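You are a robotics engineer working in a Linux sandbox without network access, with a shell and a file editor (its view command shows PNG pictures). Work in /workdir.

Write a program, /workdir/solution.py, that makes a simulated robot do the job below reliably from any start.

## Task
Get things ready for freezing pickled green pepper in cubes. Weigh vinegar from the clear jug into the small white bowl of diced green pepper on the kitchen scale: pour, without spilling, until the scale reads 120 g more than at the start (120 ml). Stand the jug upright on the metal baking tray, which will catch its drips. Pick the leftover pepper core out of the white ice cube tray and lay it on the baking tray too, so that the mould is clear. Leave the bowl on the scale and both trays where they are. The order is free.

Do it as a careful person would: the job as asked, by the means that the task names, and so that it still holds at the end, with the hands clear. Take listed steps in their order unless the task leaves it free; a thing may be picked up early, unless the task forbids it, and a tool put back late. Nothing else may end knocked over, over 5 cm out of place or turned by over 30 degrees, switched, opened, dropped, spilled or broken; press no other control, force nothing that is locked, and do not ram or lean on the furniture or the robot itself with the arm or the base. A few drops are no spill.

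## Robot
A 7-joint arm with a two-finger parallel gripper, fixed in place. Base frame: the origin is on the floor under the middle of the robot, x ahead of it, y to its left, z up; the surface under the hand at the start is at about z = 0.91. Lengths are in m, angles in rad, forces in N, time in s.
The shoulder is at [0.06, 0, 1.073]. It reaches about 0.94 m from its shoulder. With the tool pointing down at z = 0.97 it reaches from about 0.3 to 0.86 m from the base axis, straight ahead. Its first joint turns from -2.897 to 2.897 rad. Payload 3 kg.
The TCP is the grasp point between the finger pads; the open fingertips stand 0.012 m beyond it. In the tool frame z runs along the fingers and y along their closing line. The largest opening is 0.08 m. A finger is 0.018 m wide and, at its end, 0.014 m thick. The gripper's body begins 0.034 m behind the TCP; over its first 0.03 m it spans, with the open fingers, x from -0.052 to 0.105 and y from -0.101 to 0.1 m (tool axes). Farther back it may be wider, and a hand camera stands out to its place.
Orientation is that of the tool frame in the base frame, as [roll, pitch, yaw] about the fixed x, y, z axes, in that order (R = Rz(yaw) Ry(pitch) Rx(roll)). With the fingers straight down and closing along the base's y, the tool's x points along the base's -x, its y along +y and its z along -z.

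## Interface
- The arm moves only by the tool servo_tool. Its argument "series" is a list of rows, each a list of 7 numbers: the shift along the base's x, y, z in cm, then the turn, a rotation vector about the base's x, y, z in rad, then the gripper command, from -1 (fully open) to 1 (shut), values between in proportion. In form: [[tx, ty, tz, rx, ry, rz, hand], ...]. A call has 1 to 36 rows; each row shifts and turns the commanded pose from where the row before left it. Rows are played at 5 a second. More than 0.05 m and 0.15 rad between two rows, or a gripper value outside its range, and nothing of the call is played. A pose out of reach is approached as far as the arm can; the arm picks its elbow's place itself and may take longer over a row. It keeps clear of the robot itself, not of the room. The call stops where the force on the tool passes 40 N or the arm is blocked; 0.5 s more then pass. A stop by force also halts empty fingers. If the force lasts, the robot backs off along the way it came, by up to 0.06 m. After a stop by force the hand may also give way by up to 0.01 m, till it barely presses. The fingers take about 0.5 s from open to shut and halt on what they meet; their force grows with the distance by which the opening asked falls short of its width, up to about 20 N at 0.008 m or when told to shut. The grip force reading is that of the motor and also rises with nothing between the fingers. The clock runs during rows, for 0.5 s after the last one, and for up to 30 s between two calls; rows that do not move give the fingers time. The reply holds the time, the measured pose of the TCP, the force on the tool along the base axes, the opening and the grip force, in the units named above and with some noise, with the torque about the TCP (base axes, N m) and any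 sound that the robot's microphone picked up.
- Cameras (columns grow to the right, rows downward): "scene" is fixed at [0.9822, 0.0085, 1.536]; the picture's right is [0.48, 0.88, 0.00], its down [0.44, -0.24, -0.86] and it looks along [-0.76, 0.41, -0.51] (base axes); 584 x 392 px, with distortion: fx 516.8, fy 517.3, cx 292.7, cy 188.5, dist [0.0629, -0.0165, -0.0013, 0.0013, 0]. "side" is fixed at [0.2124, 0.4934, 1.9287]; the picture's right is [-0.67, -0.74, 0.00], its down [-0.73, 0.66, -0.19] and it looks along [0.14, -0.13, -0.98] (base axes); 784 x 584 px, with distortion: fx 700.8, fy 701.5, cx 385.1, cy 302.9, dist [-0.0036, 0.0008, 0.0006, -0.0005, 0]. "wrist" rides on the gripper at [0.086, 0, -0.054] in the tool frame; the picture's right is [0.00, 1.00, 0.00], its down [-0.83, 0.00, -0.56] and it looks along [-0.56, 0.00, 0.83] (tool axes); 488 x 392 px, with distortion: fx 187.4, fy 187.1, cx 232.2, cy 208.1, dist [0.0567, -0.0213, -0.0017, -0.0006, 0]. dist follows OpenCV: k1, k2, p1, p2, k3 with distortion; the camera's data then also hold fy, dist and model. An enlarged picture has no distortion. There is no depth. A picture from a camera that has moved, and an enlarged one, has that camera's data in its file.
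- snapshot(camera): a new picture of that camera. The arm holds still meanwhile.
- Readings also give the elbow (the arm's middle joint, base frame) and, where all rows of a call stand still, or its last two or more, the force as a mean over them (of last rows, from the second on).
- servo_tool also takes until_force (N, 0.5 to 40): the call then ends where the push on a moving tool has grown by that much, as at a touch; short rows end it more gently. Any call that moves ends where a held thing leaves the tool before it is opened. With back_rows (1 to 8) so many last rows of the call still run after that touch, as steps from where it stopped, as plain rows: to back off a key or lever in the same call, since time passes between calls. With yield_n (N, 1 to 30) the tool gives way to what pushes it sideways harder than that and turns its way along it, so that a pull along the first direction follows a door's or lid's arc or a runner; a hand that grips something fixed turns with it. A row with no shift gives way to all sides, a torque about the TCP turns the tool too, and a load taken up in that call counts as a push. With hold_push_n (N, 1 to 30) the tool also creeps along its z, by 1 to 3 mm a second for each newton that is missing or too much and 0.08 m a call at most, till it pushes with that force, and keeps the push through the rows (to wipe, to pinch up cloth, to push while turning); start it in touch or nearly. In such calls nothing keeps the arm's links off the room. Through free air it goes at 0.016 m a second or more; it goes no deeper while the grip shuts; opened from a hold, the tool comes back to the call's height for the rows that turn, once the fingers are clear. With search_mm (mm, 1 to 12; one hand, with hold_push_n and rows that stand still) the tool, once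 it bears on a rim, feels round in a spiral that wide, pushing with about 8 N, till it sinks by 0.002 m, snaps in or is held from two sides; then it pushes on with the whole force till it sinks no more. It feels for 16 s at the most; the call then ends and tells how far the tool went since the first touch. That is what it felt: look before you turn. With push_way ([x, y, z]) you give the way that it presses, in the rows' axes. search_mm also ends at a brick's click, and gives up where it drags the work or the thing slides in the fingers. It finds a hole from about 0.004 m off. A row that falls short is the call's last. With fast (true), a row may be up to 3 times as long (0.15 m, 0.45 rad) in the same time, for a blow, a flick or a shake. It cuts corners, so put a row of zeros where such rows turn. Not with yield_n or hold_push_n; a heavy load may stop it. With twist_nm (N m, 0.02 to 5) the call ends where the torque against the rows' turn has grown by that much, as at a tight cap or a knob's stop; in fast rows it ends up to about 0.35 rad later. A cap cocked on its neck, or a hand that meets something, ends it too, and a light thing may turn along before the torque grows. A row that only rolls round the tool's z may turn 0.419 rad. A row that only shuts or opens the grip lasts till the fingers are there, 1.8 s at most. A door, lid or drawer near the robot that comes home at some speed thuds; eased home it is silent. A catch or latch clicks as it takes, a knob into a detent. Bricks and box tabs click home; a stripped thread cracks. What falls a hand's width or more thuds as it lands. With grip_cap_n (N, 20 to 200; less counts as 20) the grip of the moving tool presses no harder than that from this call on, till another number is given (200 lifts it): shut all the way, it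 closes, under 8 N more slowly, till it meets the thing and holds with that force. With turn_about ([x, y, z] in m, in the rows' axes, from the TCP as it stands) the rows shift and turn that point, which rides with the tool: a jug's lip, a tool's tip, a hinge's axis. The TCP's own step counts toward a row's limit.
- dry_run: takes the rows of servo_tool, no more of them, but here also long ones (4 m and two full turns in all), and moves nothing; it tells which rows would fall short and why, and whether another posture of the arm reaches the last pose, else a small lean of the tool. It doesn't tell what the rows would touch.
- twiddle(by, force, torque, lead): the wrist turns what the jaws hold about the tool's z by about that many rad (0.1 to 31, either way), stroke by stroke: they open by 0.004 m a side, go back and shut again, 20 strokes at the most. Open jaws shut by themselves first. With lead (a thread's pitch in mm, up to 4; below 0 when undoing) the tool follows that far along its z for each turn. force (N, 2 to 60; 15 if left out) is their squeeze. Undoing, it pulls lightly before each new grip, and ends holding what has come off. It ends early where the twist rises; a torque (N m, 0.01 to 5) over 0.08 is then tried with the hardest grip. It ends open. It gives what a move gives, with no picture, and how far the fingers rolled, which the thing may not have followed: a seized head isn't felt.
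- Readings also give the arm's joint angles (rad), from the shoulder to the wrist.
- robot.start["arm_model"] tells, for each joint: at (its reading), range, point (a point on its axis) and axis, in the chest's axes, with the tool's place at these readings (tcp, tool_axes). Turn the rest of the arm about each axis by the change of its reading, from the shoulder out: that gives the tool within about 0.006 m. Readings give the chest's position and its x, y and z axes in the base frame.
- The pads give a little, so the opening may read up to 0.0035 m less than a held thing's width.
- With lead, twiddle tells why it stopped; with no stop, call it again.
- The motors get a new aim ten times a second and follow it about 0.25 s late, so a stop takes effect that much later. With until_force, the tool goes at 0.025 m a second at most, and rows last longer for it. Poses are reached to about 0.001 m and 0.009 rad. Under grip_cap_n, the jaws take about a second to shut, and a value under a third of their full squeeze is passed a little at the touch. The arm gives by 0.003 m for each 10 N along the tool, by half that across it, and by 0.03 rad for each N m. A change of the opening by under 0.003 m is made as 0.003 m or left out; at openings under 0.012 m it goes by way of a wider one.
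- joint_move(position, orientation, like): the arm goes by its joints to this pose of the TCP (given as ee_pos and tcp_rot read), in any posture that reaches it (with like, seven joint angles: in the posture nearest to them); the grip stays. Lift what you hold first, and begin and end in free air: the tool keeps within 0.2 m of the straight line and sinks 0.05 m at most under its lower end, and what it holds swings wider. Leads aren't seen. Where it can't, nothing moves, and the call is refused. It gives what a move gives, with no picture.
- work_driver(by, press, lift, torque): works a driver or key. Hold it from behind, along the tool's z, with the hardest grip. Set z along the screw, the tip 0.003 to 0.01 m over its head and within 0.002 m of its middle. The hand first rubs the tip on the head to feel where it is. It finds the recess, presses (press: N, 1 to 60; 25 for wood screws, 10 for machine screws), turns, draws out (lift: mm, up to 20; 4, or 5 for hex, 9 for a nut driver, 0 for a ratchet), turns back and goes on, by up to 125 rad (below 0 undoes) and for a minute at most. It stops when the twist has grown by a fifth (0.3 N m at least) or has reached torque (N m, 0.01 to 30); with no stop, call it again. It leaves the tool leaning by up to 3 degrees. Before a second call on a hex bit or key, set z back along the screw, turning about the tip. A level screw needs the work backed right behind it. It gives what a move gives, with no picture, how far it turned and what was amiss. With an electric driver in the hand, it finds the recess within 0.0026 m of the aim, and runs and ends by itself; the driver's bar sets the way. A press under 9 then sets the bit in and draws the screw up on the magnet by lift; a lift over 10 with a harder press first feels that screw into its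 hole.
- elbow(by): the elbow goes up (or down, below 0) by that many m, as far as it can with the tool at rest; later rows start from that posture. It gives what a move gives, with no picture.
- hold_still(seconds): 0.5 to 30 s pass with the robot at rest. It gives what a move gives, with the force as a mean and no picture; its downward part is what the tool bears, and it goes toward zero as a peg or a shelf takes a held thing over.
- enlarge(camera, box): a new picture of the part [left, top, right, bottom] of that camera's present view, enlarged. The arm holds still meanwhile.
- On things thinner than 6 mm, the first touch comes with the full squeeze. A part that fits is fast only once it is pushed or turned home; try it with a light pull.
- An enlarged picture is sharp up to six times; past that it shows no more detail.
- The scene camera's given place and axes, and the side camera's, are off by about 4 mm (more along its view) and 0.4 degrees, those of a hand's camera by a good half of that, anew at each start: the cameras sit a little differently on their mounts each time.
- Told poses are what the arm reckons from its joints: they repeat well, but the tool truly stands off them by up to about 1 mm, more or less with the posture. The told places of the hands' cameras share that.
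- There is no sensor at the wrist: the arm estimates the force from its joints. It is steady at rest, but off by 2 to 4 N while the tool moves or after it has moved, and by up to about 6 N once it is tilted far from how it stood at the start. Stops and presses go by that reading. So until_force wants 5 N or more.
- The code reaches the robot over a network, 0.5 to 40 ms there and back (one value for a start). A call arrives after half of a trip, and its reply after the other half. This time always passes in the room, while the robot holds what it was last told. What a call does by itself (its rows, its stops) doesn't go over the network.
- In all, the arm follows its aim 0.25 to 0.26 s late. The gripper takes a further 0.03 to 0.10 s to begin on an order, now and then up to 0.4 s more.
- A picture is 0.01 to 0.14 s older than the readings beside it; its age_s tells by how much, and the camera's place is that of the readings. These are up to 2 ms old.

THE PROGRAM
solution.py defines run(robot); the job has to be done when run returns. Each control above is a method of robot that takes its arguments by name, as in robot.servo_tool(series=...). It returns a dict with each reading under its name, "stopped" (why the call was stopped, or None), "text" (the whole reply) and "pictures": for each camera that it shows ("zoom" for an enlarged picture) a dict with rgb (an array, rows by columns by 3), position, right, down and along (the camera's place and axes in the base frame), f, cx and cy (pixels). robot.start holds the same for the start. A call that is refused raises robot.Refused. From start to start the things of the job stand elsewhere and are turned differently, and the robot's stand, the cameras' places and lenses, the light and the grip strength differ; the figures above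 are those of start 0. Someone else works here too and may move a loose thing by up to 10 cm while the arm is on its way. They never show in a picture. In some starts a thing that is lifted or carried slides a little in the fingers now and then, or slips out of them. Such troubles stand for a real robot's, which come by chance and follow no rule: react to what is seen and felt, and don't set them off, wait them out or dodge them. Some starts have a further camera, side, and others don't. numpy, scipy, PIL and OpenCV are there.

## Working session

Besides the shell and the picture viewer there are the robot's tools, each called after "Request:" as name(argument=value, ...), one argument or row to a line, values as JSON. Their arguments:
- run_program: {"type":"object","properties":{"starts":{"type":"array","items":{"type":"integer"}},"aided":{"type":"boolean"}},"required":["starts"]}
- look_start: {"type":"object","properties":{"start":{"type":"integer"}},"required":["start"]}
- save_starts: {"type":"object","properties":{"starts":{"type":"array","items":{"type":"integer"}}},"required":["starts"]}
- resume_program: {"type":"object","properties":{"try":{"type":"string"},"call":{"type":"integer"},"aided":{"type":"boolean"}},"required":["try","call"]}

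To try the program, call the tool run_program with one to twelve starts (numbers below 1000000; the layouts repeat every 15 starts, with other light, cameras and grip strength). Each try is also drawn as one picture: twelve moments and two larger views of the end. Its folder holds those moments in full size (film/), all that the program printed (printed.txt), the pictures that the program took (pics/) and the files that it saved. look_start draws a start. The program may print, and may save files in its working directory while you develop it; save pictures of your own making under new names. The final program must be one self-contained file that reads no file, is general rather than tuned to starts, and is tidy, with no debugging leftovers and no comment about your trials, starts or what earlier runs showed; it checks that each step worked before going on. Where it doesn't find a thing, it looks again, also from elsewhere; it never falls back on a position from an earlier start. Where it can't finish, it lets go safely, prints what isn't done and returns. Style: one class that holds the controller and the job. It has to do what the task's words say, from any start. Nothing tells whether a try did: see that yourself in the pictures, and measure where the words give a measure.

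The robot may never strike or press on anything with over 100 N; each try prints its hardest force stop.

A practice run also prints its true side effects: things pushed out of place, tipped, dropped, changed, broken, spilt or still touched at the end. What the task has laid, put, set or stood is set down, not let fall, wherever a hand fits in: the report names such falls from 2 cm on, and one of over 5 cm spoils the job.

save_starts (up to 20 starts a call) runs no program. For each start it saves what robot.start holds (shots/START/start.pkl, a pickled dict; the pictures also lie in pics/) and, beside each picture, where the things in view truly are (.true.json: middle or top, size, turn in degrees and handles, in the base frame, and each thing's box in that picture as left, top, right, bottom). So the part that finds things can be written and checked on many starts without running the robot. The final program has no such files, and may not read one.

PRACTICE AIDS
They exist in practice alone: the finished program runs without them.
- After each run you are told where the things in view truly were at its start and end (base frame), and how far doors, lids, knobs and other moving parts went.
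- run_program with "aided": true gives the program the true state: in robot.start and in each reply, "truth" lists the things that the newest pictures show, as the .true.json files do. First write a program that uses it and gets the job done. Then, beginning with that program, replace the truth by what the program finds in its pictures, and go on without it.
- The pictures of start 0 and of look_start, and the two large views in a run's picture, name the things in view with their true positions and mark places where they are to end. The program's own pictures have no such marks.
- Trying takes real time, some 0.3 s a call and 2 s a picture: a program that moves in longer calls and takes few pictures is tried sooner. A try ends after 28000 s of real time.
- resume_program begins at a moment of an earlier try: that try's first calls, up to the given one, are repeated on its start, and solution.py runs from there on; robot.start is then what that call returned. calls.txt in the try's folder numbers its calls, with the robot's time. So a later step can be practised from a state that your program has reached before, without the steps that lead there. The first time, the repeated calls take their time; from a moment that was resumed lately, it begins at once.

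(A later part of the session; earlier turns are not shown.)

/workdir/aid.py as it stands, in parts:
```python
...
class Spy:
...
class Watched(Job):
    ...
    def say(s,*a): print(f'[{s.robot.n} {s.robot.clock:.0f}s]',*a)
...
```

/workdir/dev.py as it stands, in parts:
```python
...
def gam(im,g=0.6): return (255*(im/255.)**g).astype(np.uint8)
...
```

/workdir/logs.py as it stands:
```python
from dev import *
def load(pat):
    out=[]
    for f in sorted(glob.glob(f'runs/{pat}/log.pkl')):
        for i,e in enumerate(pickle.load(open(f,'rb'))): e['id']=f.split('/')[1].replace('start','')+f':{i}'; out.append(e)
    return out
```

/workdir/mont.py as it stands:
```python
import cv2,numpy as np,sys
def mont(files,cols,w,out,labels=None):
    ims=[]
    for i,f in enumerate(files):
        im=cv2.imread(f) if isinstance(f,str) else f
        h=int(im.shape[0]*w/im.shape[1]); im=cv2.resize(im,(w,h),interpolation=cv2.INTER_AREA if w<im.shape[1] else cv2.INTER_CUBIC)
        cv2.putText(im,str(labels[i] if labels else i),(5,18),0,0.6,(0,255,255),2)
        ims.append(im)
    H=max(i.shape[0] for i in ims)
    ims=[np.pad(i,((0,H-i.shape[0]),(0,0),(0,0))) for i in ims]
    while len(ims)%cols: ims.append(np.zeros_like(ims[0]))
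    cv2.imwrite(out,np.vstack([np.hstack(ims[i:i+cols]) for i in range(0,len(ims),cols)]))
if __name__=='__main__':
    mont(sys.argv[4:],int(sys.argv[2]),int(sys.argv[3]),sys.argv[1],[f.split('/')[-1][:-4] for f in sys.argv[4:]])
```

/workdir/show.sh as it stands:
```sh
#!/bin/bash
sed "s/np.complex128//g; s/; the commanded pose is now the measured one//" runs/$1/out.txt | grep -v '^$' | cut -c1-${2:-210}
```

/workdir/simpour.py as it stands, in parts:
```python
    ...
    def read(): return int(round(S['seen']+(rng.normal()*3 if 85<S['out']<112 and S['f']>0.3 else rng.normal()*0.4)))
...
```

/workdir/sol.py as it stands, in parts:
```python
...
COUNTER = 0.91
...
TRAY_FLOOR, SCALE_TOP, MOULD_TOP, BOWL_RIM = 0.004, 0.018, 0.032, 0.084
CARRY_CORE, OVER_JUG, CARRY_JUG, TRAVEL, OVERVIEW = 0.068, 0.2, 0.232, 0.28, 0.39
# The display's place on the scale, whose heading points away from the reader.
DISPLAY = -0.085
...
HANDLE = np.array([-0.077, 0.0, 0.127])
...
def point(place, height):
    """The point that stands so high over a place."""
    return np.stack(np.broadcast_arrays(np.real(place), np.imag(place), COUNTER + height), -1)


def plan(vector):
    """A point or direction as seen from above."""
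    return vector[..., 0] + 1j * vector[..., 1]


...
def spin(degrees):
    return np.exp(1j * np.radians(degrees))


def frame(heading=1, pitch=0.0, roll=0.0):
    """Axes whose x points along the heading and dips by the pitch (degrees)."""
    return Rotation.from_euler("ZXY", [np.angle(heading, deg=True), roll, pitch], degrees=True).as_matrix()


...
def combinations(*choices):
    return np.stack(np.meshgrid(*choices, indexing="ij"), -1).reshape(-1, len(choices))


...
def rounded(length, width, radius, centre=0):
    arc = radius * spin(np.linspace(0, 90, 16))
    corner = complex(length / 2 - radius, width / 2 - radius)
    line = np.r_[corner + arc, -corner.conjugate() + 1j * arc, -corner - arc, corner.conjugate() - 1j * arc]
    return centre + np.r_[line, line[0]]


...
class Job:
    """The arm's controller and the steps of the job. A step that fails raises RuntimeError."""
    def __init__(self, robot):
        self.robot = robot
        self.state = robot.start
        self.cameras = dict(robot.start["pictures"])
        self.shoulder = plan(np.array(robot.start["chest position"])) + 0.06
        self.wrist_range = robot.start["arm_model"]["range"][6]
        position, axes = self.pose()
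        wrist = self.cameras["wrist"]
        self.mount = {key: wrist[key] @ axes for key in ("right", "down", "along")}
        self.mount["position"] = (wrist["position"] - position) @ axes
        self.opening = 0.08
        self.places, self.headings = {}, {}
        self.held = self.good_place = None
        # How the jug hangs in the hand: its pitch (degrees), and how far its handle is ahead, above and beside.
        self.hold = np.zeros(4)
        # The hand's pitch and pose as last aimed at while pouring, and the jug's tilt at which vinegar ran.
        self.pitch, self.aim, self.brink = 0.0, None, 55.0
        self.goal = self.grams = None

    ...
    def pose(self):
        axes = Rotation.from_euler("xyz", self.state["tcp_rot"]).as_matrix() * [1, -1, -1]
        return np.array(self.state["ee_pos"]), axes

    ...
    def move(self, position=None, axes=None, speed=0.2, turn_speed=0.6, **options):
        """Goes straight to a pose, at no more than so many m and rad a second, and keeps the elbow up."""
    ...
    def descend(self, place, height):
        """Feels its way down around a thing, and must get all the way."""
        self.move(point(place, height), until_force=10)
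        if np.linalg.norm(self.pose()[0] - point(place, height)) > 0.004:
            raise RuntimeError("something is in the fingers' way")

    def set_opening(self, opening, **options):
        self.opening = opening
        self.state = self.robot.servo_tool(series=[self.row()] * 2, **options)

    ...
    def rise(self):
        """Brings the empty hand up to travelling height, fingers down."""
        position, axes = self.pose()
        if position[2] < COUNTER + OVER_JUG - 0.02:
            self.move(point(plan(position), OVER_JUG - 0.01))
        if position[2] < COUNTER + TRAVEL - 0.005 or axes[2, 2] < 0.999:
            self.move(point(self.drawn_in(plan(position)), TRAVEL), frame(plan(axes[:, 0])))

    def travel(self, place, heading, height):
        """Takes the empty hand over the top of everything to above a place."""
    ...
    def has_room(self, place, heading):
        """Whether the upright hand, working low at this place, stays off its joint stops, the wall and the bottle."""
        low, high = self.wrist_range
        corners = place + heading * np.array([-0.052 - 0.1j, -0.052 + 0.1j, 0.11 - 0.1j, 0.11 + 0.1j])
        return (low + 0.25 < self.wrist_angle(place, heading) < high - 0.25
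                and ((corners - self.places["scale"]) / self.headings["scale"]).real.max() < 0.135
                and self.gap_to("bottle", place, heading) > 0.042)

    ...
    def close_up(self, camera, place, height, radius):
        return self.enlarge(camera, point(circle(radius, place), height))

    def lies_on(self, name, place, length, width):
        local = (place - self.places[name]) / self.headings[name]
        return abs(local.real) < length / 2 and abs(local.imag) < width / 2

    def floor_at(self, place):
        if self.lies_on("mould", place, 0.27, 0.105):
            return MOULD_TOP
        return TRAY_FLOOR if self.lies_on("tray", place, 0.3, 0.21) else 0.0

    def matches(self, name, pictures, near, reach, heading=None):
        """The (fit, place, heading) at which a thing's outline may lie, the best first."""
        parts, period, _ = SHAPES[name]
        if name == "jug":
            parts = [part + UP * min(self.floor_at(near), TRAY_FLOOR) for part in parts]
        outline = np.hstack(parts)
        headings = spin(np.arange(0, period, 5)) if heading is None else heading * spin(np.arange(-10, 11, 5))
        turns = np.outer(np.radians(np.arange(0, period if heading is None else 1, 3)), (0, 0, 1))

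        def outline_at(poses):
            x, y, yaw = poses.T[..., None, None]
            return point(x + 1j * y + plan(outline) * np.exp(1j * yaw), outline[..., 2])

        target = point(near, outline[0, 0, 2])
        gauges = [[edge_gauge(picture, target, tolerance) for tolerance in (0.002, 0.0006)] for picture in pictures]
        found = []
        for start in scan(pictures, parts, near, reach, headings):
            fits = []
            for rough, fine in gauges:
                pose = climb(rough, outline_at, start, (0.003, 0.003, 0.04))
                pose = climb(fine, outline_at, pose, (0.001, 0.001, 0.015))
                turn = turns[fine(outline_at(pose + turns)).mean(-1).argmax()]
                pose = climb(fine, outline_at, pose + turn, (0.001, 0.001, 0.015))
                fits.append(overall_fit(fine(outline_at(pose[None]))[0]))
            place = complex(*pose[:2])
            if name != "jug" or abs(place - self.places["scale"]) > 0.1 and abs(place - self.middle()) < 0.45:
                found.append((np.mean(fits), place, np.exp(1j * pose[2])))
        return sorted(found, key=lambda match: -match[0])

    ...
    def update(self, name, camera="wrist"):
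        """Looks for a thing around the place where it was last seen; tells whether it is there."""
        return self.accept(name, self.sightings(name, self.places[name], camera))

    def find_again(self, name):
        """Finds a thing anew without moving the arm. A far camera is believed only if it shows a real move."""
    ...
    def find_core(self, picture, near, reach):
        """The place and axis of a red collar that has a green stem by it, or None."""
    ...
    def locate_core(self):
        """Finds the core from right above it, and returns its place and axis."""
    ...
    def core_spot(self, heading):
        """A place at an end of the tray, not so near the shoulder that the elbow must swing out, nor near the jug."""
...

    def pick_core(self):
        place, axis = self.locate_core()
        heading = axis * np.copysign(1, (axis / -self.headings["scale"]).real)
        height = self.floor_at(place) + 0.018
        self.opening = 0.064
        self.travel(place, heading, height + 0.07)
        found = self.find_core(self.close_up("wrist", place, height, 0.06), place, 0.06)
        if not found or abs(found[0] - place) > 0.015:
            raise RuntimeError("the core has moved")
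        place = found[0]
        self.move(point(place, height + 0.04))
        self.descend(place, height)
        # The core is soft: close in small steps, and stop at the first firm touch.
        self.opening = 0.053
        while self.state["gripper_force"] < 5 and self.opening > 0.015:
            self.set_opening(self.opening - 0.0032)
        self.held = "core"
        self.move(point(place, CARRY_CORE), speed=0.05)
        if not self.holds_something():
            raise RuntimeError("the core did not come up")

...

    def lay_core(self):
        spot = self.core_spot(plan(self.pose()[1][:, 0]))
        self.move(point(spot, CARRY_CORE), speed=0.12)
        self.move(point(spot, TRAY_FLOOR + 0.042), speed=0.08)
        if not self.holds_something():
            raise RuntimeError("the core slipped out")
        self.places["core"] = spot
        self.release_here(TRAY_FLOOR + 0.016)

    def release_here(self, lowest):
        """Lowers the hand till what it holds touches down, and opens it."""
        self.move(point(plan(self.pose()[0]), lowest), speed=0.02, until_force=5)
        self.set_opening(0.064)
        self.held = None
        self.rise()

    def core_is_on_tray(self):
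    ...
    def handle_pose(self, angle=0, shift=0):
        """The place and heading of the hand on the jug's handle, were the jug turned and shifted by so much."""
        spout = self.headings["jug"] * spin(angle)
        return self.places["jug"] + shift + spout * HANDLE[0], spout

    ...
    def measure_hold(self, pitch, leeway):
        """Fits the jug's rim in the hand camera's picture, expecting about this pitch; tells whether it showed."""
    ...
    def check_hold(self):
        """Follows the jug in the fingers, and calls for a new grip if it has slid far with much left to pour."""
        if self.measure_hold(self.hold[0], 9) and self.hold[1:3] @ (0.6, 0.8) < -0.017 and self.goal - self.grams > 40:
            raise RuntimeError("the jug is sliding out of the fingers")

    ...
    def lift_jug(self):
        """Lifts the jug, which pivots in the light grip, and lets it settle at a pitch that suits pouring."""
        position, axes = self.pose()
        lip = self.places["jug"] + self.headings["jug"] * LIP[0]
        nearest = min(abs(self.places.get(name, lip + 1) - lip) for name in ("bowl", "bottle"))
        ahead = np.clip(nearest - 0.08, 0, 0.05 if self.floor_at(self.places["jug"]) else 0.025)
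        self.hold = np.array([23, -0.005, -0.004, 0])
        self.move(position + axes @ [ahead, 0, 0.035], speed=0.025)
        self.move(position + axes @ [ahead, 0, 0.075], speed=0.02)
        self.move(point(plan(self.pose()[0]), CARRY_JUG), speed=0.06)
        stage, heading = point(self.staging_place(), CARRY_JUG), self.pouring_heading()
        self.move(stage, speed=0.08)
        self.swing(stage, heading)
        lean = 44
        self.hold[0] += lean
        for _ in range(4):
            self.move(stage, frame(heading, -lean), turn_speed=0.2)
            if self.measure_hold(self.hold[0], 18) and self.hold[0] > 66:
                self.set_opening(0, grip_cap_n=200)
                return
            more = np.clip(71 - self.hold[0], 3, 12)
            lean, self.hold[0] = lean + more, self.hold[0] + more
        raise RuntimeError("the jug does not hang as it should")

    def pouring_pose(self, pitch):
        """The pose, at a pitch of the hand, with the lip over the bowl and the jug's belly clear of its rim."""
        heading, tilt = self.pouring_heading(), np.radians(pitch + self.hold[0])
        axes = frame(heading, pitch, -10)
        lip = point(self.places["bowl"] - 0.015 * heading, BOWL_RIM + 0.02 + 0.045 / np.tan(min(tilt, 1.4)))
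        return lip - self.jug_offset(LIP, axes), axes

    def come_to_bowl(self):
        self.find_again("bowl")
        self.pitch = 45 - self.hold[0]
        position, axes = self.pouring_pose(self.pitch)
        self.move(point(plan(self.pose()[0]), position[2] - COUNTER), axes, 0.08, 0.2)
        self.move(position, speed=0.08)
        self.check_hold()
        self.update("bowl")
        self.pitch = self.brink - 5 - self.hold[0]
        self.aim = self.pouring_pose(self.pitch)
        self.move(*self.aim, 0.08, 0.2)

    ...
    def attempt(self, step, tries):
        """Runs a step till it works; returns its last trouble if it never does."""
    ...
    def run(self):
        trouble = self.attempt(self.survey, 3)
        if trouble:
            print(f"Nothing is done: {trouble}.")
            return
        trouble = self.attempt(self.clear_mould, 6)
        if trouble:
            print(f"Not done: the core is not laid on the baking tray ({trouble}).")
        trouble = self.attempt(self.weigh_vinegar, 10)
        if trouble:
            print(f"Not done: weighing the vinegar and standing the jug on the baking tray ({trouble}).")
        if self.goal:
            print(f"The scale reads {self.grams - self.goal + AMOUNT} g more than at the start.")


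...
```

```bash
cd /workdir && cp sol.py old/sol_ctx6a.py
python3 - <<'E'
s=open('sol.py').read()
def rep(a,b,n=1):
    global s
    assert s.count(a)==n,(a,s.count(a))
    s=s.replace(a,b)
rep('''        return abs(local.real) < length / 2 and abs(local.imag) < width / 2
''','''        return (abs(local.real) < length / 2) & (abs(local.imag) < width / 2)
''')
rep('''    def matches(self, name, pictures, near, reach, heading=None):
''','''    def highest_edge(self, places):
        """The height of the highest thing that a finger would land on at or right by these places."""
        rim = self.lies_on("tray", places, 0.306, 0.216) & ~self.lies_on("tray", places, 0.265, 0.175)
        low = rim | self.lies_on("scale", places, 0.226, 0.176)
        return np.max(np.select([self.lies_on("mould", places, 0.278, 0.113), low], [MOULD_TOP, SCALE_TOP]))

    def matches(self, name, pictures, near, reach, heading=None):
''')
a=s.index('    def pick_core(self):'); b=s.index('    def lay_core(self):')
s=s[:a]+'''    def plan_core_grip(self, place, axis):
        """A grip on the core with room for the fingers and the hand: across it if possible, and not one that failed."""
        choices, floor = [], self.floor_at(place)
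        for angle, depth, aside in combinations((0, -30, 30, 90), (0.018, 0.0145), np.arange(-2, 3) * 0.004):
            heading = axis * spin(angle)
            heading *= np.copysign(1, (heading / -self.headings["scale"]).real)
            spot, opening = place + 1j * heading * aside, np.interp(abs(angle), (0, 90), (0.064, 0.08))
            finger = rounded(0.018, 0.014, 0.001, 1j * (opening / 2 + 0.007))
            height = max(floor + depth, self.highest_edge(spot + heading * np.r_[finger, -finger]) + 0.014)
            beyond = ((spot + heading * HAND - self.places["scale"]) / self.headings["scale"]).imag.max() - 0.185
            cost = (abs(height - floor - 0.018) + abs(angle) / 1e4 + 0.3 * abs(aside) + max(beyond, 0)
                    + 0.008 * self.core_grips.count((angle, depth)))
            choices.append((cost, (angle, depth), (spot, heading, height, opening)))
        _, kind, grip = min(choices, key=lambda choice: choice[0])
        self.core_grips.append(kind)
        return grip

    def pick_core(self):
        core, axis = self.locate_core()
        self.update("mould")
        place, heading, height, self.opening = self.plan_core_grip(core, axis)
        self.travel(place, heading, height + 0.07)
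        found = self.find_core(self.close_up("wrist", core, height, 0.06), core, 0.06)
        if not found or abs(found[0] - core) > 0.018:
            raise RuntimeError("the core has moved")
        self.move(point(place, height + 0.04))
        self.descend(place, height)
        # The core is soft: close in small steps, and stop at the first firm touch.
        self.opening -= 0.011
        while self.state["gripper_force"] < 5 and self.opening > 0.012:
            self.set_opening(self.opening - 0.0032, grip_cap_n=20)
        self.held = "core"
        self.move(point(place, CARRY_CORE), speed=0.05)
        if not self.holds_something():
            raise RuntimeError("the core did not come up")

    def holds_something(self):
        return self.state["width"] > 0.008 and self.state["gripper_force"] > 2

'''+s[b:]
rep('''        self.set_opening(0.064)
        self.held = None
        self.rise()
''','''        self.set_opening(min(self.state["width"] + 0.024, 0.08))
        self.held = None
        self.rise()
''')
rep('''        corners = place + heading * np.array([-0.052 - 0.1j, -0.052 + 0.1j, 0.11 - 0.1j, 0.11 + 0.1j])
''','')
rep('''((corners - self.places["scale"]) / self.headings["scale"]).real.max() < 0.135''','''((place + heading * HAND - self.places["scale"]) / self.headings["scale"]).real.max() < 0.135''')
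rep('''# The display's place on the scale''','''# The corners of the hand's body, from the TCP.
HAND = np.array([-0.052 - 0.1j, -0.052 + 0.1j, 0.11 - 0.1j, 0.11 + 0.1j])
# The display's place on the scale''')
rep('''        self.held = self.good_place = None
''','''        self.held = self.good_place = None
        # The grips tried on the core, and how far behind the middle of the jug its handle is taken.
        self.core_grips, self.handle_reach = [], 0.078
''')
rep('spout * HANDLE[0], spout','-spout * self.handle_reach, spout') if False else None
rep('''        return self.places["jug"] + shift + spout * HANDLE[0], spout''','''        return self.places["jug"] + shift - spout * self.handle_reach, spout''')
rep('''        for _ in range(4):
            self.move(stage, frame(heading, -lean), turn_speed=0.2)
            if self.measure_hold(self.hold[0], 18) and self.hold[0] > 66:
                self.set_opening(0, grip_cap_n=200)
                return
            more = np.clip(71 - self.hold[0], 3, 12)
            lean, self.hold[0] = lean + more, self.hold[0] + more
        raise RuntimeError("the jug does not hang as it should")
''','''        while lean < 66:
            self.move(stage, frame(heading, -lean), turn_speed=0.2)
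            seen = self.measure_hold(self.hold[0], 18) or self.measure_hold(48, 12)
            if seen and self.hold[0] > 66:
                self.set_opening(0, grip_cap_n=200)
                return
            if seen and self.hold[0] < lean + 7:
                self.handle_reach += 0.003
                raise RuntimeError("the fingertips are too near the jug's wall to let it pivot")
            more = np.clip(71 - self.hold[0], 3, 12)
            lean, self.hold[0] = lean + more, self.hold[0] + more
        raise RuntimeError("the jug does not hang as it should")
''')
rep('''        self.find_again("bowl")
        self.pitch = 45 - self.hold[0]
        position, axes = self.pouring_pose(self.pitch)
        self.move(point(plan(self.pose()[0]), position[2] - COUNTER), axes, 0.08, 0.2)
        self.move(position, speed=0.08)
''','''        self.find_again("bowl")
        for tilt in (33, 44):
            self.check_hold()
            position, axes = self.pouring_pose(tilt - self.hold[0])
            self.move(point(plan(self.pose()[0]), max(position[2] - COUNTER, CARRY_JUG)), axes, 0.08, 0.2)
        self.move(position, speed=0.08)
''')
rep('self.measure_hold(self.hold[0], 9) and','self.measure_hold(self.hold[0], 12) and')
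rep('self.attempt(self.clear_mould, 6)','self.attempt(self.clear_mould, 10)')
open('sol.py','w').write(s)
E
grep -h "hold .* exp 67.0" runs/03[14]*/out.txt runs/041*/out.txt runs/02[56]*/out.txt | sed 's/.*got//' | cut -c1-70 | head -50
```

```text
 [69.3, -4.3, -0.6, 1.2] true [68.1, -6.8, -5.8, -0.7] slide 3.1 8.7 w
 [73.0, -4.6, -1.4, -0.4] true [71.2, -6.0, -4.7, -0.3] slide 3.9 7.4 
 [66.9, -6.5, -7.4, -1.9] true [66.9, -7.5, -2.7, -0.1] slide 9.8 6.7 
 [70.3, -3.5, -7.4, -2.0] true [69.9, -3.4, -7.6, -0.2] slide 8.0 8.1 
 [66.3, -5.4, -1.4, 1.1] true [67.9, -8.4, -3.5, 0.1] slide 4.3 7.8 w 
 [58.9, -8.4, -1.0, -2.4] true [61.8, -4.6, 0.5, -0.4] slide 5.8 2.3 w
 [60.7, -2.4, 2.0, 3.3] true [60.7, -5.5, -4.3, -0.0] slide -0.2 6.7 w
 [72.4, -5.4, -3.3, 2.3] true [73.0, -8.5, -4.8, -1.0] slide 5.8 8.9 w
 [65.0, -3.9, -4.8, 2.4] true [64.9, -6.2, -4.4, -0.3] slide 6.1 7.3 w
 [64.5, -6.5, -8.5, 0.0] true [64.2, -4.2, -7.5, 0.3] slide 10.7 8.5 w
 [70.9, -1.6, 1.2, 0.0] true [69.1, -7.3, -0.4, 0.4] slide -0.0 4.7 w 
 [76.8, -3.9, -4.4, 0.6] true [76.0, -6.8, -7.4, -0.4] slide 5.8 10.0 
 [67.0, -5.0, -4.0, 0.0] true [48.6, -5.1, 4.3, 0.1] slide 6.2 -0.4 w 
 [67.3, -2.0, 3.9, -0.8] true [65.9, -7.3, -2.0, -0.1] slide -1.9 6.0 
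 [65.0, -6.5, -2.9, -0.6] true [65.8, -7.2, -2.9, -0.3] slide 6.2 6.6 
 [66.1, -3.9, -10.0, 1.2] true [64.8, -0.1, -8.9, -0.2] slide 10.3 7.2
 [70.9, -4.3, -8.1, 0.4] true [69.9, -7.5, -5.7, -1.0] slide 9.1 9.1 w
 [63.0, -5.8, -10.0, 2.9] true [62.9, -3.2, -5.8, 0.2] slide 11.5 6.6 
 [66.9, -7.6, -10.0, 2.8] true [66.7, -5.5, -5.0, -0.4] slide 12.6 7.3
 [76.6, -3.9, 0.1, 3.6] true [75.9, -8.0, -4.6, -0.0] slide 2.2 8.5 w 
 [65.7, -3.0, -3.4, 0.4] true [66.0, -4.8, -3.7, -0.7] slide 4.5 5.8 w
 [68.3, -2.3, -3.0, -1.8] true [66.1, -5.6, -3.6, -0.5] slide 3.8 6.2 
 [67.2, -4.1, -4.5, -1.6] true [66.2, -6.1, -3.4, 0.3] slide 6.1 6.4 w
 [70.5, -3.0, -5.3, -2.8] true [68.7, -5.6, -6.3, 0.3] slide 6.0 8.4 w
 [73.6, -4.3, -1.4, 1.6] true [72.8, -7.1, -5.2, -0.2] slide 3.7 8.5 w
 [71.2, -4.6, -1.4, -0.4] true [69.9, -5.3, -4.9, -0.8] slide 3.9 7.1 
 [69.5, -4.6, -7.8, 0.0] true [68.1, -2.5, -9.3, -0.1] slide 9.0 8.9 w
 [68.7, -0.5, -1.0, 0.0] true [67.2, -7.9, -3.5, 0.2] slide 1.1 7.5 w 
 [57.2, -6.9, -0.3, 1.2] true [57.2, -6.8, -0.7, -1.0] slide 4.3 4.6 w
 [64.3, -2.0, 1.2, 0.0] true [63.8, -4.3, -0.6, -0.0] slide 0.2 3.1 w 
 [69.9, -6.9, 3.1, -0.4] true [70.8, -7.0, -0.3, -0.4] slide 1.6 4.4 w
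```

```bash
cd /workdir && cat > t_jam.py <<'E'
from logs import *
import sol
from sol import *
from multiprocessing import Pool
def fit(e,pitch,leeway,hold):
    j=Job.__new__(Job); j.hold=np.array(hold,float); j.holds_something=lambda:True; j.pose=lambda:e['pose']; j.enlarge=lambda *a:e['pics'][0]
    fits=[]; o=sol.overall_fit
    def spy(r): fits.append(o(r)); return fits[-1]
    sol.overall_fit=spy
    try: j.measure_hold(pitch,leeway)
    finally: sol.overall_fit=o
    return round(float(max(fits)),2),np.round(j.hold*[1,1e3,1e3,1e3],1).tolist()
def one(e):
    return e['id'],e['n'],np.round(e['true']*[1,1e3,1e3,1e3],1).tolist(),fit(e,67,18,[0,-.005,-.004,0]),fit(e,48,9,[0,-.005,.004,0])
if __name__=='__main__':
    E=[e for p in ('041*','034*','031*') for e in load(p) if e['kind']=='hold' and (e['pitch']==67 or e['true'][0]<55)]
    with Pool(8) as P:
        for r in P.map(one,E): print(*r)
E
python3 t_jam.py
```

```text
041_29:44 176 [76.0, -6.8, -7.4, -0.4] (0.54, [76.8, -3.9, -4.4, 0.6]) (0.19, [0.0, -5.0, 4.0, 0.0])
041_30:40 136 [48.6, -5.1, 4.3, 0.1] (0.13, [0.0, -5.0, -4.0, 0.0]) (0.26, [51.0, 1.0, 9.6, -0.8])
041_30:41 138 [49.3, -4.2, 4.1, -0.7] (0.19, [0.0, -5.0, -4.0, 0.0]) (0.29, [49.7, -1.6, 9.2, -0.9])
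041_30:42 140 [48.9, -4.8, 3.7, -0.2] (0.17, [0.0, -5.0, -4.0, 0.0]) (0.34, [48.9, -2.8, 8.5, -1.2])
041_30:43 142 [49.1, -4.6, 3.4, -0.6] (0.22, [0.0, -5.0, -4.0, 0.0]) (0.36, [49.1, -2.4, 8.9, -1.2])
041_30:46 148 [50.2, -2.9, 3.9, -0.2] (0.17, [0.0, -5.0, -4.0, 0.0]) (0.23, [50.5, -3.5, 5.1, -0.8])
041_30:52 190 [65.9, -7.3, -2.0, -0.1] (0.59, [67.3, -2.0, 3.9, -0.8]) (0.26, [56.4, -15.5, -9.1, -0.9])
041_31:39 141 [64.8, -0.1, -8.9, -0.2] (0.66, [66.1, -3.9, -10.0, 1.2]) (0.61, [64.6, -6.9, -13.6, -0.1])
041_32:39 137 [69.9, -7.5, -5.7, -1.0] (0.61, [70.9, -4.3, -8.1, 0.4]) (0.16, [0.0, -5.0, 4.0, 0.0])
041_33:45 153 [62.9, -3.2, -5.8, 0.2] (0.42, [63.0, -5.8, -10.0, 2.9]) (0.13, [0.0, -5.0, 4.0, 0.0])
041_33:59 204 [66.7, -5.5, -5.0, -0.4] (0.36, [66.9, -7.6, -10.0, 2.8]) (0.13, [0.0, -5.0, 4.0, 0.0])
041_34:46 179 [75.9, -8.0, -4.6, -0.0] (0.66, [76.6, -3.9, 0.1, 3.6]) (0.19, [0.0, -5.0, 4.0, 0.0])
034_21:24 68 [69.9, -3.4, -7.6, -0.2] (0.53, [70.3, -3.5, -7.4, -2.0]) (0.13, [0.0, -5.0, 4.0, 0.0])
034_22:22 59 [67.9, -8.4, -3.5, 0.1] (0.51, [66.3, -5.4, -1.4, 1.1]) (0.12, [0.0, -5.0, 4.0, 0.0])
034_23:22 59 [61.8, -4.6, 0.5, -0.4] (0.26, [58.9, -8.4, -1.0, -2.4]) (0.26, [58.2, -9.1, -1.6, -2.5])
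034_24:24 64 [60.7, -5.5, -4.3, -0.0] (0.49, [60.7, -2.4, 2.0, 3.3]) (0.49, [60.8, -2.4, 2.1, 3.3])
034_25:27 81 [73.0, -8.5, -4.8, -1.0] (0.53, [72.4, -5.4, -3.3, 2.3]) (0.18, [0.0, -5.0, 4.0, 0.0])
034_26:22 58 [64.9, -6.2, -4.4, -0.3] (0.43, [65.0, -3.9, -4.8, 2.4]) (0.21, [0.0, -5.0, 4.0, 0.0])
034_27:26 82 [64.2, -4.2, -7.5, 0.3] (0.51, [64.5, -6.5, -8.5, 0.0]) (0.17, [0.0, -5.0, 4.0, 0.0])
034_28:22 60 [69.1, -7.3, -0.4, 0.4] (0.45, [70.9, -1.6, 1.2, 0.0]) (0.13, [0.0, -5.0, 4.0, 0.0])
031_10:25 83 [68.1, -6.8, -5.8, -0.7] (0.48, [69.3, -4.3, -0.6, 1.2]) (0.12, [0.0, -5.0, 4.0, 0.0])
031_12:22 66 [71.2, -6.0, -4.7, -0.3] (0.64, [73.0, -4.6, -1.4, -0.4]) (0.2, [0.0, -5.0, 4.0, 0.0])
031_20:25 68 [66.9, -7.5, -2.7, -0.1] (0.51, [66.9, -6.5, -7.4, -1.9]) (0.13, [0.0, -5.0, 4.0, 0.0])
```

```bash
cd /workdir && python3 - <<'E'
s=open('sol.py').read()
def rep(a,b,n=1):
    global s
    assert s.count(a)==n,(a,s.count(a))
    s=s.replace(a,b)
a=s.index('        while lean < 66:'); b=s.index('    def pouring_pose(')
s=s[:a]+'''        for _ in range(4):
            self.move(stage, frame(heading, -lean), turn_speed=0.2)
            if self.measure_hold(self.hold[0], 18) and self.hold[0] > 66:
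                self.set_opening(0, grip_cap_n=200)
                return
            more = np.clip(71 - self.hold[0], 3, 12)
            lean, self.hold[0] = lean + more, self.hold[0] + more
        # Fingertips too near the jug's wall keep it from pivoting, so the next grip is farther back.
        self.handle_reach = min(self.handle_reach + 0.003, 0.084)
        raise RuntimeError("the jug does not hang as it should")

'''+s[b:]
open('sol.py','w').write(s)
E
cat > exp_core.py <<'E'

import random
class Inj(Watched):
    drops=0
    def plan_core_grip(s,place,axis):
        g=Job.plan_core_grip(s,place,axis); s.say(' grip',s.core_grips[-1],'aside',round(1e3*abs(g[0]-place)),'h',round(g[2],4),'floor',s.floor_at(place)); return g
    def lay_core(s):
        if s.drops<3:
            s.drops+=1
            s.update('tray'); here=plan(s.pose()[0]); spot=s.core_spot(plan(s.pose()[1][:,0])); m=s.places['mould']
            if s.drops==1: target=here+random.uniform(0.15,0.55)*(spot-here)
            else: target=m+random.uniform(-0.05,0.08)*s.headings['scale']-1j*s.headings['scale']*random.uniform(0.0,0.12)
            s.say('INJECT ALARM drop',np.round((target-m)/s.headings['scale'],3))
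            s.move(point(target,CARRY_CORE),speed=0.12); s.set_opening(0.07); s.places['core']=target
            raise RuntimeError('injected')
        Watched.lay_core(s)
    def run(s):
        random.seed(int(1e4*abs(s.state['ee_pos'][1])))
        s.attempt(s.survey,3); print('RESULT Error:',s.attempt(s.clear_mould,10),s.core_grips)
def run(robot):
    import io,contextlib
    buf=io.StringIO()
    with contextlib.redirect_stdout(buf):
        j=Inj(Spy(robot))
        try: j.run()
        except Exception: print(traceback.format_exc())
    open('out.txt','w').write(buf.getvalue())
    print('\n'.join(l[:130] for l in buf.getvalue().split('\n') if any(k in l for k in('TROUBLE','Error','Not done','Nothing','reads','MOVED','ELBOW','ALARM',' grip ')) and 'injected' not in l).replace('np.float64',''))
    pickle.dump(j.log,open('log.pkl','wb'))
E
cat sol.py aid.py exp_core.py > solution.py
```

```text
(no output)
```

Request:
run_program(
  starts=[29,31,32,34,35],
  aided=true,
)

```text
start 29: the program ran to its end; ended at 153 s after 143 calls; force stops 0; side effects: none; picture: runs/046_start29/film.png
truly, at the start (base frame, m): measuring jug middle [0.277, 0.71, 0.982], turned 80.0 degrees; small white bowl middle [0.09, 0.778, 0.961], turned -180.0 degrees; tray top [0.3, 0.458, 0.914], turned -180.0 degrees; red pepper core middle [0.012, 0.469, 0.958], turned -95.0 degrees; baking tray middle [0.3, 0.458, 0.919], turned -180.0 degrees
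truly, at the end (base frame, m): measuring jug middle [0.277, 0.71, 0.982], turned 80.0 degrees; small white bowl middle [0.09, 0.778, 0.961], turned -180.0 degrees; tray top [0.3, 0.458, 0.914], turned -180.0 degrees; red pepper core middle [0.216, 0.463, 0.93], turned 119.0 degrees; baking tray middle [0.3, 0.458, 0.919], turned -180.0 degrees; kitchen scale tare button middle [0.145, 0.672, 0.929], slid to -0.0 (shut 0.0, open 0.002); ice cube tray middle [0.034, 0.483, 0.926], turned -90.0 degrees; green pepper chunk middle [0.111, 0.755, 0.935], turned -49.0 degrees; green pepper chunk middle [0.079, 0.749, 0.935], turned -104.0 degrees; green pepper chunk middle [0.12, 0.784, 0.935], turned 8.0 degrees; kitchen scale middle [0.09, 0.758, 0.919], turned 0.0 degrees; green pepper chunk middle [0.061, 0.772, 0.935], turned -163.0 degrees; green pepper chunk middle [0.099, 0.808, 0.935], turned 68.0 degrees; dish soap flip lid middle [0.45, 0.858, 1.129], turned to -0.0 degrees (shut 0.0, open 150.0)
truly, parts that move: kitchen scale tare button slides from 0 (shut) to 2 (open) mm: -0 at the start, -0 to -0 on the way, -0 at the end; top sink unit drawer slides from 0 (shut) to 475 (open) mm: 0 at the start, 0 to 0 on the way, 0 at the end; dish soap flip lid turns from 0 (shut) to 150 (open) degrees: -0 at the start, -0 to -0 on the way, -0 at the end
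[13 18s]  grip ((30.0), (0.018)) aside 4 h 0.05 floor 0.032
[28 33s] INJECT ALARM drop (-0.015-0.063j)
[41 44s]  grip ((0.0), (0.018)) aside 4 h 0.032 floor 0.0
[55 60s] INJECT ALARM drop (0.025-0.052j)
[66 70s]  grip ((-30.0), (0.018)) aside 0 h 0.05 floor 0.032
[81 86s] INJECT ALARM drop (0.002-0.117j)
[92 96s]  grip ((0.0), (0.0145)) aside 0 h 0.046 floor 0.0
[111 118s] TROUBLE RuntimeError('the core did not come up') pick_core ['clear_mould', 'f', 'pick_core']
[119 125s]  grip ((30.0), (0.0145)) aside 4 h 0.032 floor 0.0
RESULT Error: None [((30.0), (0.018)), ((0.0), (0.018)), ((-30.0), (0.

start 31: the program ran to its end; ended at 206 s after 195 calls; force stops 0; side effects: none; picture: runs/046_start31/film.png
truly, at the start (base frame, m): measuring jug middle [0.552, 0.332, 0.982], turned -43.0 degrees; small white bowl middle [0.421, 0.577, 0.961], turned 135.0 degrees; tray top [0.356, 0.222, 0.914], turned -32.0 degrees; red pepper core middle [0.147, 0.414, 0.958], turned -140.0 degrees; dish soap flip lid middle [0.732, 0.379, 1.129], turned to -0.0 degrees (shut 0.0, open 150.0); baking tray middle [0.356, 0.222, 0.919], turned -32.0 degrees; dish soap middle [0.733, 0.379, 1.016], turned -45.0 degrees; kitchen scale tare button middle [0.385, 0.463, 0.929], slid to -0.0 (shut 0.0, open 0.002)
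truly, at the end (base frame, m): measuring jug middle [0.552, 0.332, 0.982], turned -43.0 degrees; small white bowl middle [0.421, 0.577, 0.961], turned 135.0 degrees; tray top [0.356, 0.222, 0.914], turned -32.0 degrees; red pepper core middle [0.286, 0.283, 0.93], turned -130.0 degrees; baking tray middle [0.356, 0.222, 0.919], turned -32.0 degrees; kitchen scale tare button middle [0.385, 0.463, 0.929], slid to -0.0 (shut 0.0, open 0.002); ice cube tray middle [0.171, 0.411, 0.926], turned -129.0 degrees; green pepper chunk middle [0.42, 0.546, 0.935], turned -94.0 degrees; green pepper chunk middle [0.393, 0.564, 0.935], turned -149.0 degrees; green pepper chunk middle [0.447, 0.56, 0.935], turned -37.0 degrees; kitchen scale middle [0.407, 0.563, 0.919], turned -45.0 degrees; green pepper chunk middle [0.396, 0.593, 0.935], turned 152.0 degrees; green pepper chunk middle [0.449, 0.592, 0.935], turned 23.0 degrees; dish soap flip lid middle [0.732, 0.379, 1.129], turned to -0.0 degrees (shut 0.0, open 150.0)
truly, parts that move: dish soap flip lid turns from 0 (shut) to 150 (open) degrees: -0 at the start, -0 to -0 on the way, -0 at the end; kitchen scale tare button slides from 0 (shut) to 2 (open) mm: -0 at the start, -0 to -0 on the way, -0 at the end
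[11 15s]  grip ((30.0), (0.018)) aside 4 h 0.05 floor 0.032
[24 30s] TROUBLE RuntimeError('the core did not come up') pick_core ['clear_mould', 'f', 'pick_core']
[33 36s]  grip ((0.0), (0.018)) aside 0 h 0.05 floor 0.032
[45 49s] INJECT ALARM drop (-0.016-0.017j)
[54 56s]  grip ((-30.0), (0.018)) aside 0 h 0.05 floor 0.032
[68 70s] INJECT ALARM drop (0.068-0.088j)
[78 80s]  grip ((0.0), (0.0145)) aside 0 h 0.046 floor 0.0
[92 97s] TROUBLE RuntimeError('the core did not come up') pick_core ['clear_mould', 'f', 'pick_core']
[99 104s]  grip ((-30.0), (0.0145)) aside 0 h 0.046 floor 0.0
  MOVED ice cube tray 115 [0.177, 0.405, 0.926] [0.167, 0.413, 0.926]
[121 127s] TROUBLE RuntimeError('the core did not come up') pick_core ['clear_mould', 'f', 'pick_core']
[129 135s]  grip ((90.0), (0.018)) aside 0 h 0.018 floor 0.0
[142 151s] INJECT ALARM drop (0.033-0.027j)
[152 162s]  grip ((30.0), (0.0145)) aside 0 h 0.0465 floor 0.032
[166 177s] TROUBLE RuntimeError('stopped in row 3: the held thing left the tool; the commanded pose is now the measured one') play
[175 185s]  grip ((0.0), (0.018)) aside 0 h 0.05 floor 0.032
RESULT Error: None [((30.0), (0.018)), ((0.0), (0.018)), ((-30.0), (0.

start 32: the program ran to its end; ended at 110 s after 103 calls; force stops 0; side effects: none; picture: runs/046_start32/film.png
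truly, at the start (base frame, m): measuring jug middle [0.57, 0.424, 0.982], turned -5.0 degrees; small white bowl middle [0.45, 0.676, 0.961], turned 135.0 degrees; tray top [0.414, 0.218, 0.916], turned -59.0 degrees; red pepper core middle [0.176, 0.513, 0.958], turned -140.0 degrees; ice cube tray middle [0.195, 0.506, 0.926], turned -135.0 degrees; baking tray middle [0.414, 0.218, 0.921], turned -59.0 degrees; kitchen scale tare button middle [0.414, 0.562, 0.929], slid to -0.0 (shut 0.0, open 0.002)
truly, at the end (base frame, m): measuring jug middle [0.57, 0.424, 0.982], turned -5.0 degrees; small white bowl middle [0.45, 0.676, 0.961], turned 135.0 degrees; tray top [0.414, 0.218, 0.916], turned -59.0 degrees; red pepper core middle [0.371, 0.299, 0.932], turned -168.0 degrees; baking tray middle [0.414, 0.218, 0.921], turned -59.0 degrees; kitchen scale tare button middle [0.414, 0.562, 0.929], slid to -0.0 (shut 0.0, open 0.002); ice cube tray middle [0.199, 0.506, 0.926], turned -135.0 degrees; dish soap flip lid middle [0.76, 0.477, 1.129], turned to -0.0 degrees (shut 0.0, open 150.0); green pepper chunk middle [0.448, 0.645, 0.935], turned -94.0 degrees; green pepper chunk middle [0.421, 0.663, 0.935], turned -149.0 degrees; green pepper chunk middle [0.475, 0.659, 0.935], turned -37.0 degrees; kitchen scale middle [0.436, 0.662, 0.919], turned -45.0 degrees; dish soap middle [0.76, 0.477, 1.016], turned -45.0 degrees; green pepper chunk middle [0.424, 0.692, 0.935], turned 152.0 degrees; green pepper chunk middle [0.477, 0.691, 0.935], turned 23.0 degrees
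truly, parts that move: kitchen scale tare button slides from 0 (shut) to 2 (open) mm: -0 at the start, -0 to -0 on the way, -0 at the end; dish soap flip lid turns from 0 (shut) to 150 (open) degrees: -0 at the start, -0 to -0 on the way, -0 at the end
[11 16s]  grip ((30.0), (0.018)) aside 4 h 0.05 floor 0.032
[25 31s] INJECT ALARM drop (-0.019-0.102j)
[35 39s]  grip ((0.0), (0.018)) aside 8 h 0.018 floor 0.0
[46 51s] INJECT ALARM drop (-0.029-0.106j)
[56 59s]  grip ((-30.0), (0.018)) aside 0 h 0.018 floor 0.0
[70 75s] INJECT ALARM drop (0.045-0.067j)
[81 84s]  grip ((0.0), (0.0145)) aside 0 h 0.0145 floor 0.0
RESULT Error: None [((30.0), (0.018)), ((0.0), (0.018)), ((-30.0), (0.

start 34: the program ran to its end; ended at 121 s after 112 calls; force stops 0; side effects: none; picture: runs/046_start34/film.png
truly, at the start (base frame, m): measuring jug middle [0.606, 0.324, 0.982], turned -81.0 degrees; small white bowl middle [0.429, 0.584, 0.961], turned 135.0 degrees; tray top [0.363, 0.153, 0.914], turned -44.0 degrees; red pepper core middle [0.154, 0.421, 0.958], turned -140.0 degrees; baking tray middle [0.363, 0.153, 0.919], turned -44.0 degrees; dish soap flip lid middle [0.739, 0.386, 1.129], turned to -0.0 degrees (shut 0.0, open 150.0)
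truly, at the end (base frame, m): measuring jug middle [0.606, 0.324, 0.982], turned -81.0 degrees; small white bowl middle [0.429, 0.584, 0.961], turned 135.0 degrees; tray top [0.363, 0.153, 0.914], turned -44.0 degrees; red pepper core middle [0.42, 0.092, 0.931], turned 6.0 degrees; baking tray middle [0.363, 0.153, 0.919], turned -44.0 degrees; dish soap flip lid middle [0.739, 0.386, 1.129], turned to -0.0 degrees (shut 0.0, open 150.0); dish soap middle [0.74, 0.386, 1.016], turned -45.0 degrees; kitchen scale tare button middle [0.392, 0.47, 0.929], slid to -0.0 (shut 0.0, open 0.002)
truly, parts that move: dish soap flip lid turns from 0 (shut) to 150 (open) degrees: -0 at the start, -0 to -0 on the way, -0 at the end; kitchen scale tare button slides from 0 (shut) to 2 (open) mm: -0 at the start, -0 to -0 on the way, -0 at the end
[13 17s]  grip ((30.0), (0.018)) aside 4 h 0.05 floor 0.032
[27 32s] INJECT ALARM drop (-0.028-0.169j)
[40 43s]  grip ((0.0), (0.018)) aside 0 h 0.022 floor 0.004
[52 56s] INJECT ALARM drop (0.034-0.105j)
[63 66s]  grip ((0.0), (0.0145)) aside 0 h 0.0145 floor 0.0
[74 80s] INJECT ALARM drop (0.042-0.076j)
[87 90s]  grip ((-30.0), (0.018)) aside 0 h 0.018 floor 0.0
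RESULT Error: None [((30.0), (0.018)), ((0.0), (0.018)), ((0.0), (0.01

start 35: the program ran to its end; ended at 174 s after 163 calls; force stops 0; side effects: none; picture: runs/046_start35/film.png
truly, at the start (base frame, m): measuring jug middle [0.51, 0.377, 0.982], turned -69.0 degrees; small white bowl middle [0.436, 0.591, 0.961], turned 135.0 degrees; tray top [0.348, 0.206, 0.914], turned 144.0 degrees; red pepper core middle [0.162, 0.428, 0.958], turned -140.0 degrees; ice cube tray middle [0.181, 0.421, 0.926], turned -135.0 degrees; kitchen scale tare button middle [0.4, 0.477, 0.929], slid to -0.0 (shut 0.0, open 0.002); green pepper chunk middle [0.407, 0.578, 0.935], turned -149.0 degrees; green pepper chunk middle [0.434, 0.56, 0.935], turned -94.0 degrees; green pepper chunk middle [0.41, 0.607, 0.935], turned 152.0 degrees; kitchen scale middle [0.421, 0.577, 0.919], turned -45.0 degrees; green pepper chunk middle [0.461, 0.574, 0.935], turned -37.0 degrees
truly, at the end (base frame, m): measuring jug middle [0.51, 0.377, 0.982], turned -69.0 degrees; small white bowl middle [0.436, 0.591, 0.961], turned 135.0 degrees; tray top [0.348, 0.206, 0.914], turned 144.0 degrees; red pepper core middle [0.305, 0.239, 0.934], turned -29.0 degrees; baking tray middle [0.348, 0.206, 0.919], turned 144.0 degrees; ice cube tray middle [0.188, 0.422, 0.926], turned -136.0 degrees; kitchen scale tare button middle [0.4, 0.477, 0.929], slid to -0.0 (shut 0.0, open 0.002); green pepper chunk middle [0.434, 0.56, 0.935], turned -94.0 degrees; green pepper chunk middle [0.407, 0.578, 0.935], turned -149.0 degrees; kitchen scale middle [0.421, 0.577, 0.919], turned -45.0 degrees; green pepper chunk middle [0.461, 0.574, 0.935], turned -37.0 degrees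; green pepper chunk middle [0.41, 0.607, 0.935], turned 152.0 degrees; green pepper chunk middle [0.463, 0.606, 0.935], turned 23.0 degrees; dish soap flip lid middle [0.746, 0.393, 1.129], turned to -0.0 degrees (shut 0.0, open 150.0)
truly, parts that move: kitchen scale tare button slides from 0 (shut) to 2 (open) mm: -0 at the start, -0 to -0 on the way, -0 at the end; dish soap flip lid turns from 0 (shut) to 150 (open) degrees: -0 at the start, -0 to -0 on the way, -0 at the end
[12 15s]  grip ((30.0), (0.018)) aside 8 h 0.05 floor 0.032
  MOVED ice cube tray 19 [0.181, 0.421, 0.926] [0.185, 0.421, 0.926]
[27 31s] INJECT ALARM drop (-0.026-0.077j)
[37 40s]  grip ((30.0), (0.0145)) aside 0 h 0.0145 floor 0.0
[53 59s] INJECT ALARM drop (-0.025-0.117j)
[65 71s]  grip ((0.0), (0.018)) aside 0 h 0.046 floor 0.0
[77 85s] TROUBLE RuntimeError('stopped in row 3: the held thing left the tool; the commanded pose is now the measured one') play [
[87 93s]  grip ((0.0), (0.0145)) aside 0 h 0.046 floor 0.0
[106 114s] TROUBLE RuntimeError('the core did not come up') pick_core ['clear_mould', 'f', 'pick_core']
[114 120s]  grip ((90.0), (0.018)) aside 0 h 0.018 floor 0.0
[127 136s] INJECT ALARM drop (0.005-0.055j)
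[139 147s]  grip ((-30.0), (0.018)) aside 0 h 0.032 floor 0.0
RESULT Error: None [((30.0), (0.018)), ((30.0), (0.0145)), ((0.0), (0.
```

```bash
cd /workdir && ./show.sh 041_start31 250 | grep -B3 -A3 '!! 15'; python3 - <<'E'
import os,sys
sys.path.insert(0,'/workdir'); os.chdir('/workdir')
from logs import *
fs=[]
for r,ns in (('046_start29',(39,40,90,91,117,118)),('046_start31',(76,77,97,98,127,128,150,151)),('046_start35',(63,64,85,86,112,113,137,138))):
    for e in load(r):
        if e['kind']=='core' and e['n'] in ns and e['reach']>0.1:
            f=f"v/{r[-2:]}_{e['n']}.png"; cv2.imwrite(f,gam(e['pics'][0]['rgb'],0.8)[...,::-1]); fs.append(f)
os.system('python3 mont.py v/m.png 4 400 '+' '.join(fs))
E
```

```text
[11 16s] INJECT ALARM core1
  ELBOW servo_tool 13 [0.81, -0.579, 0.602, 2.218, 0.323, 1.426, 0.703] [0.0565, 0.4149, 1.189]
  ELBOW elbow 14 [1.248, -0.478, 0.269, 2.231, 0.133, 1.375, 0.883] [0.0562, 0.4151, 1.1889]
  !! 15 20.7 stopped in row 2: the force on the tool passed its limit at 40 N (the readings a [] [0.055, 0.4157, 1.1698] [1.4, -1.7, 1.4] [1.248, -0.487, 0.274, 2.29, 0.145, 1.307, 0.873]
[15 21s] TROUBLE RuntimeError('stopped in row 2: the force on the tool passed its limit at 40 N (the readings are from after the stop)') play ['clear_mould', 'f', 'pick_core', 'travel', 'move', 'play', 'play']
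[15 21s] let_go p [0.055, 0.4157, 1.1698] w 0.064 g 0.1 F [1.4, -1.7, 1.4]
[18 22s]  match tray 0.12 [(0.91, 4, 0), (0.91, 4, 0), (0.38, 35, 0)]
```

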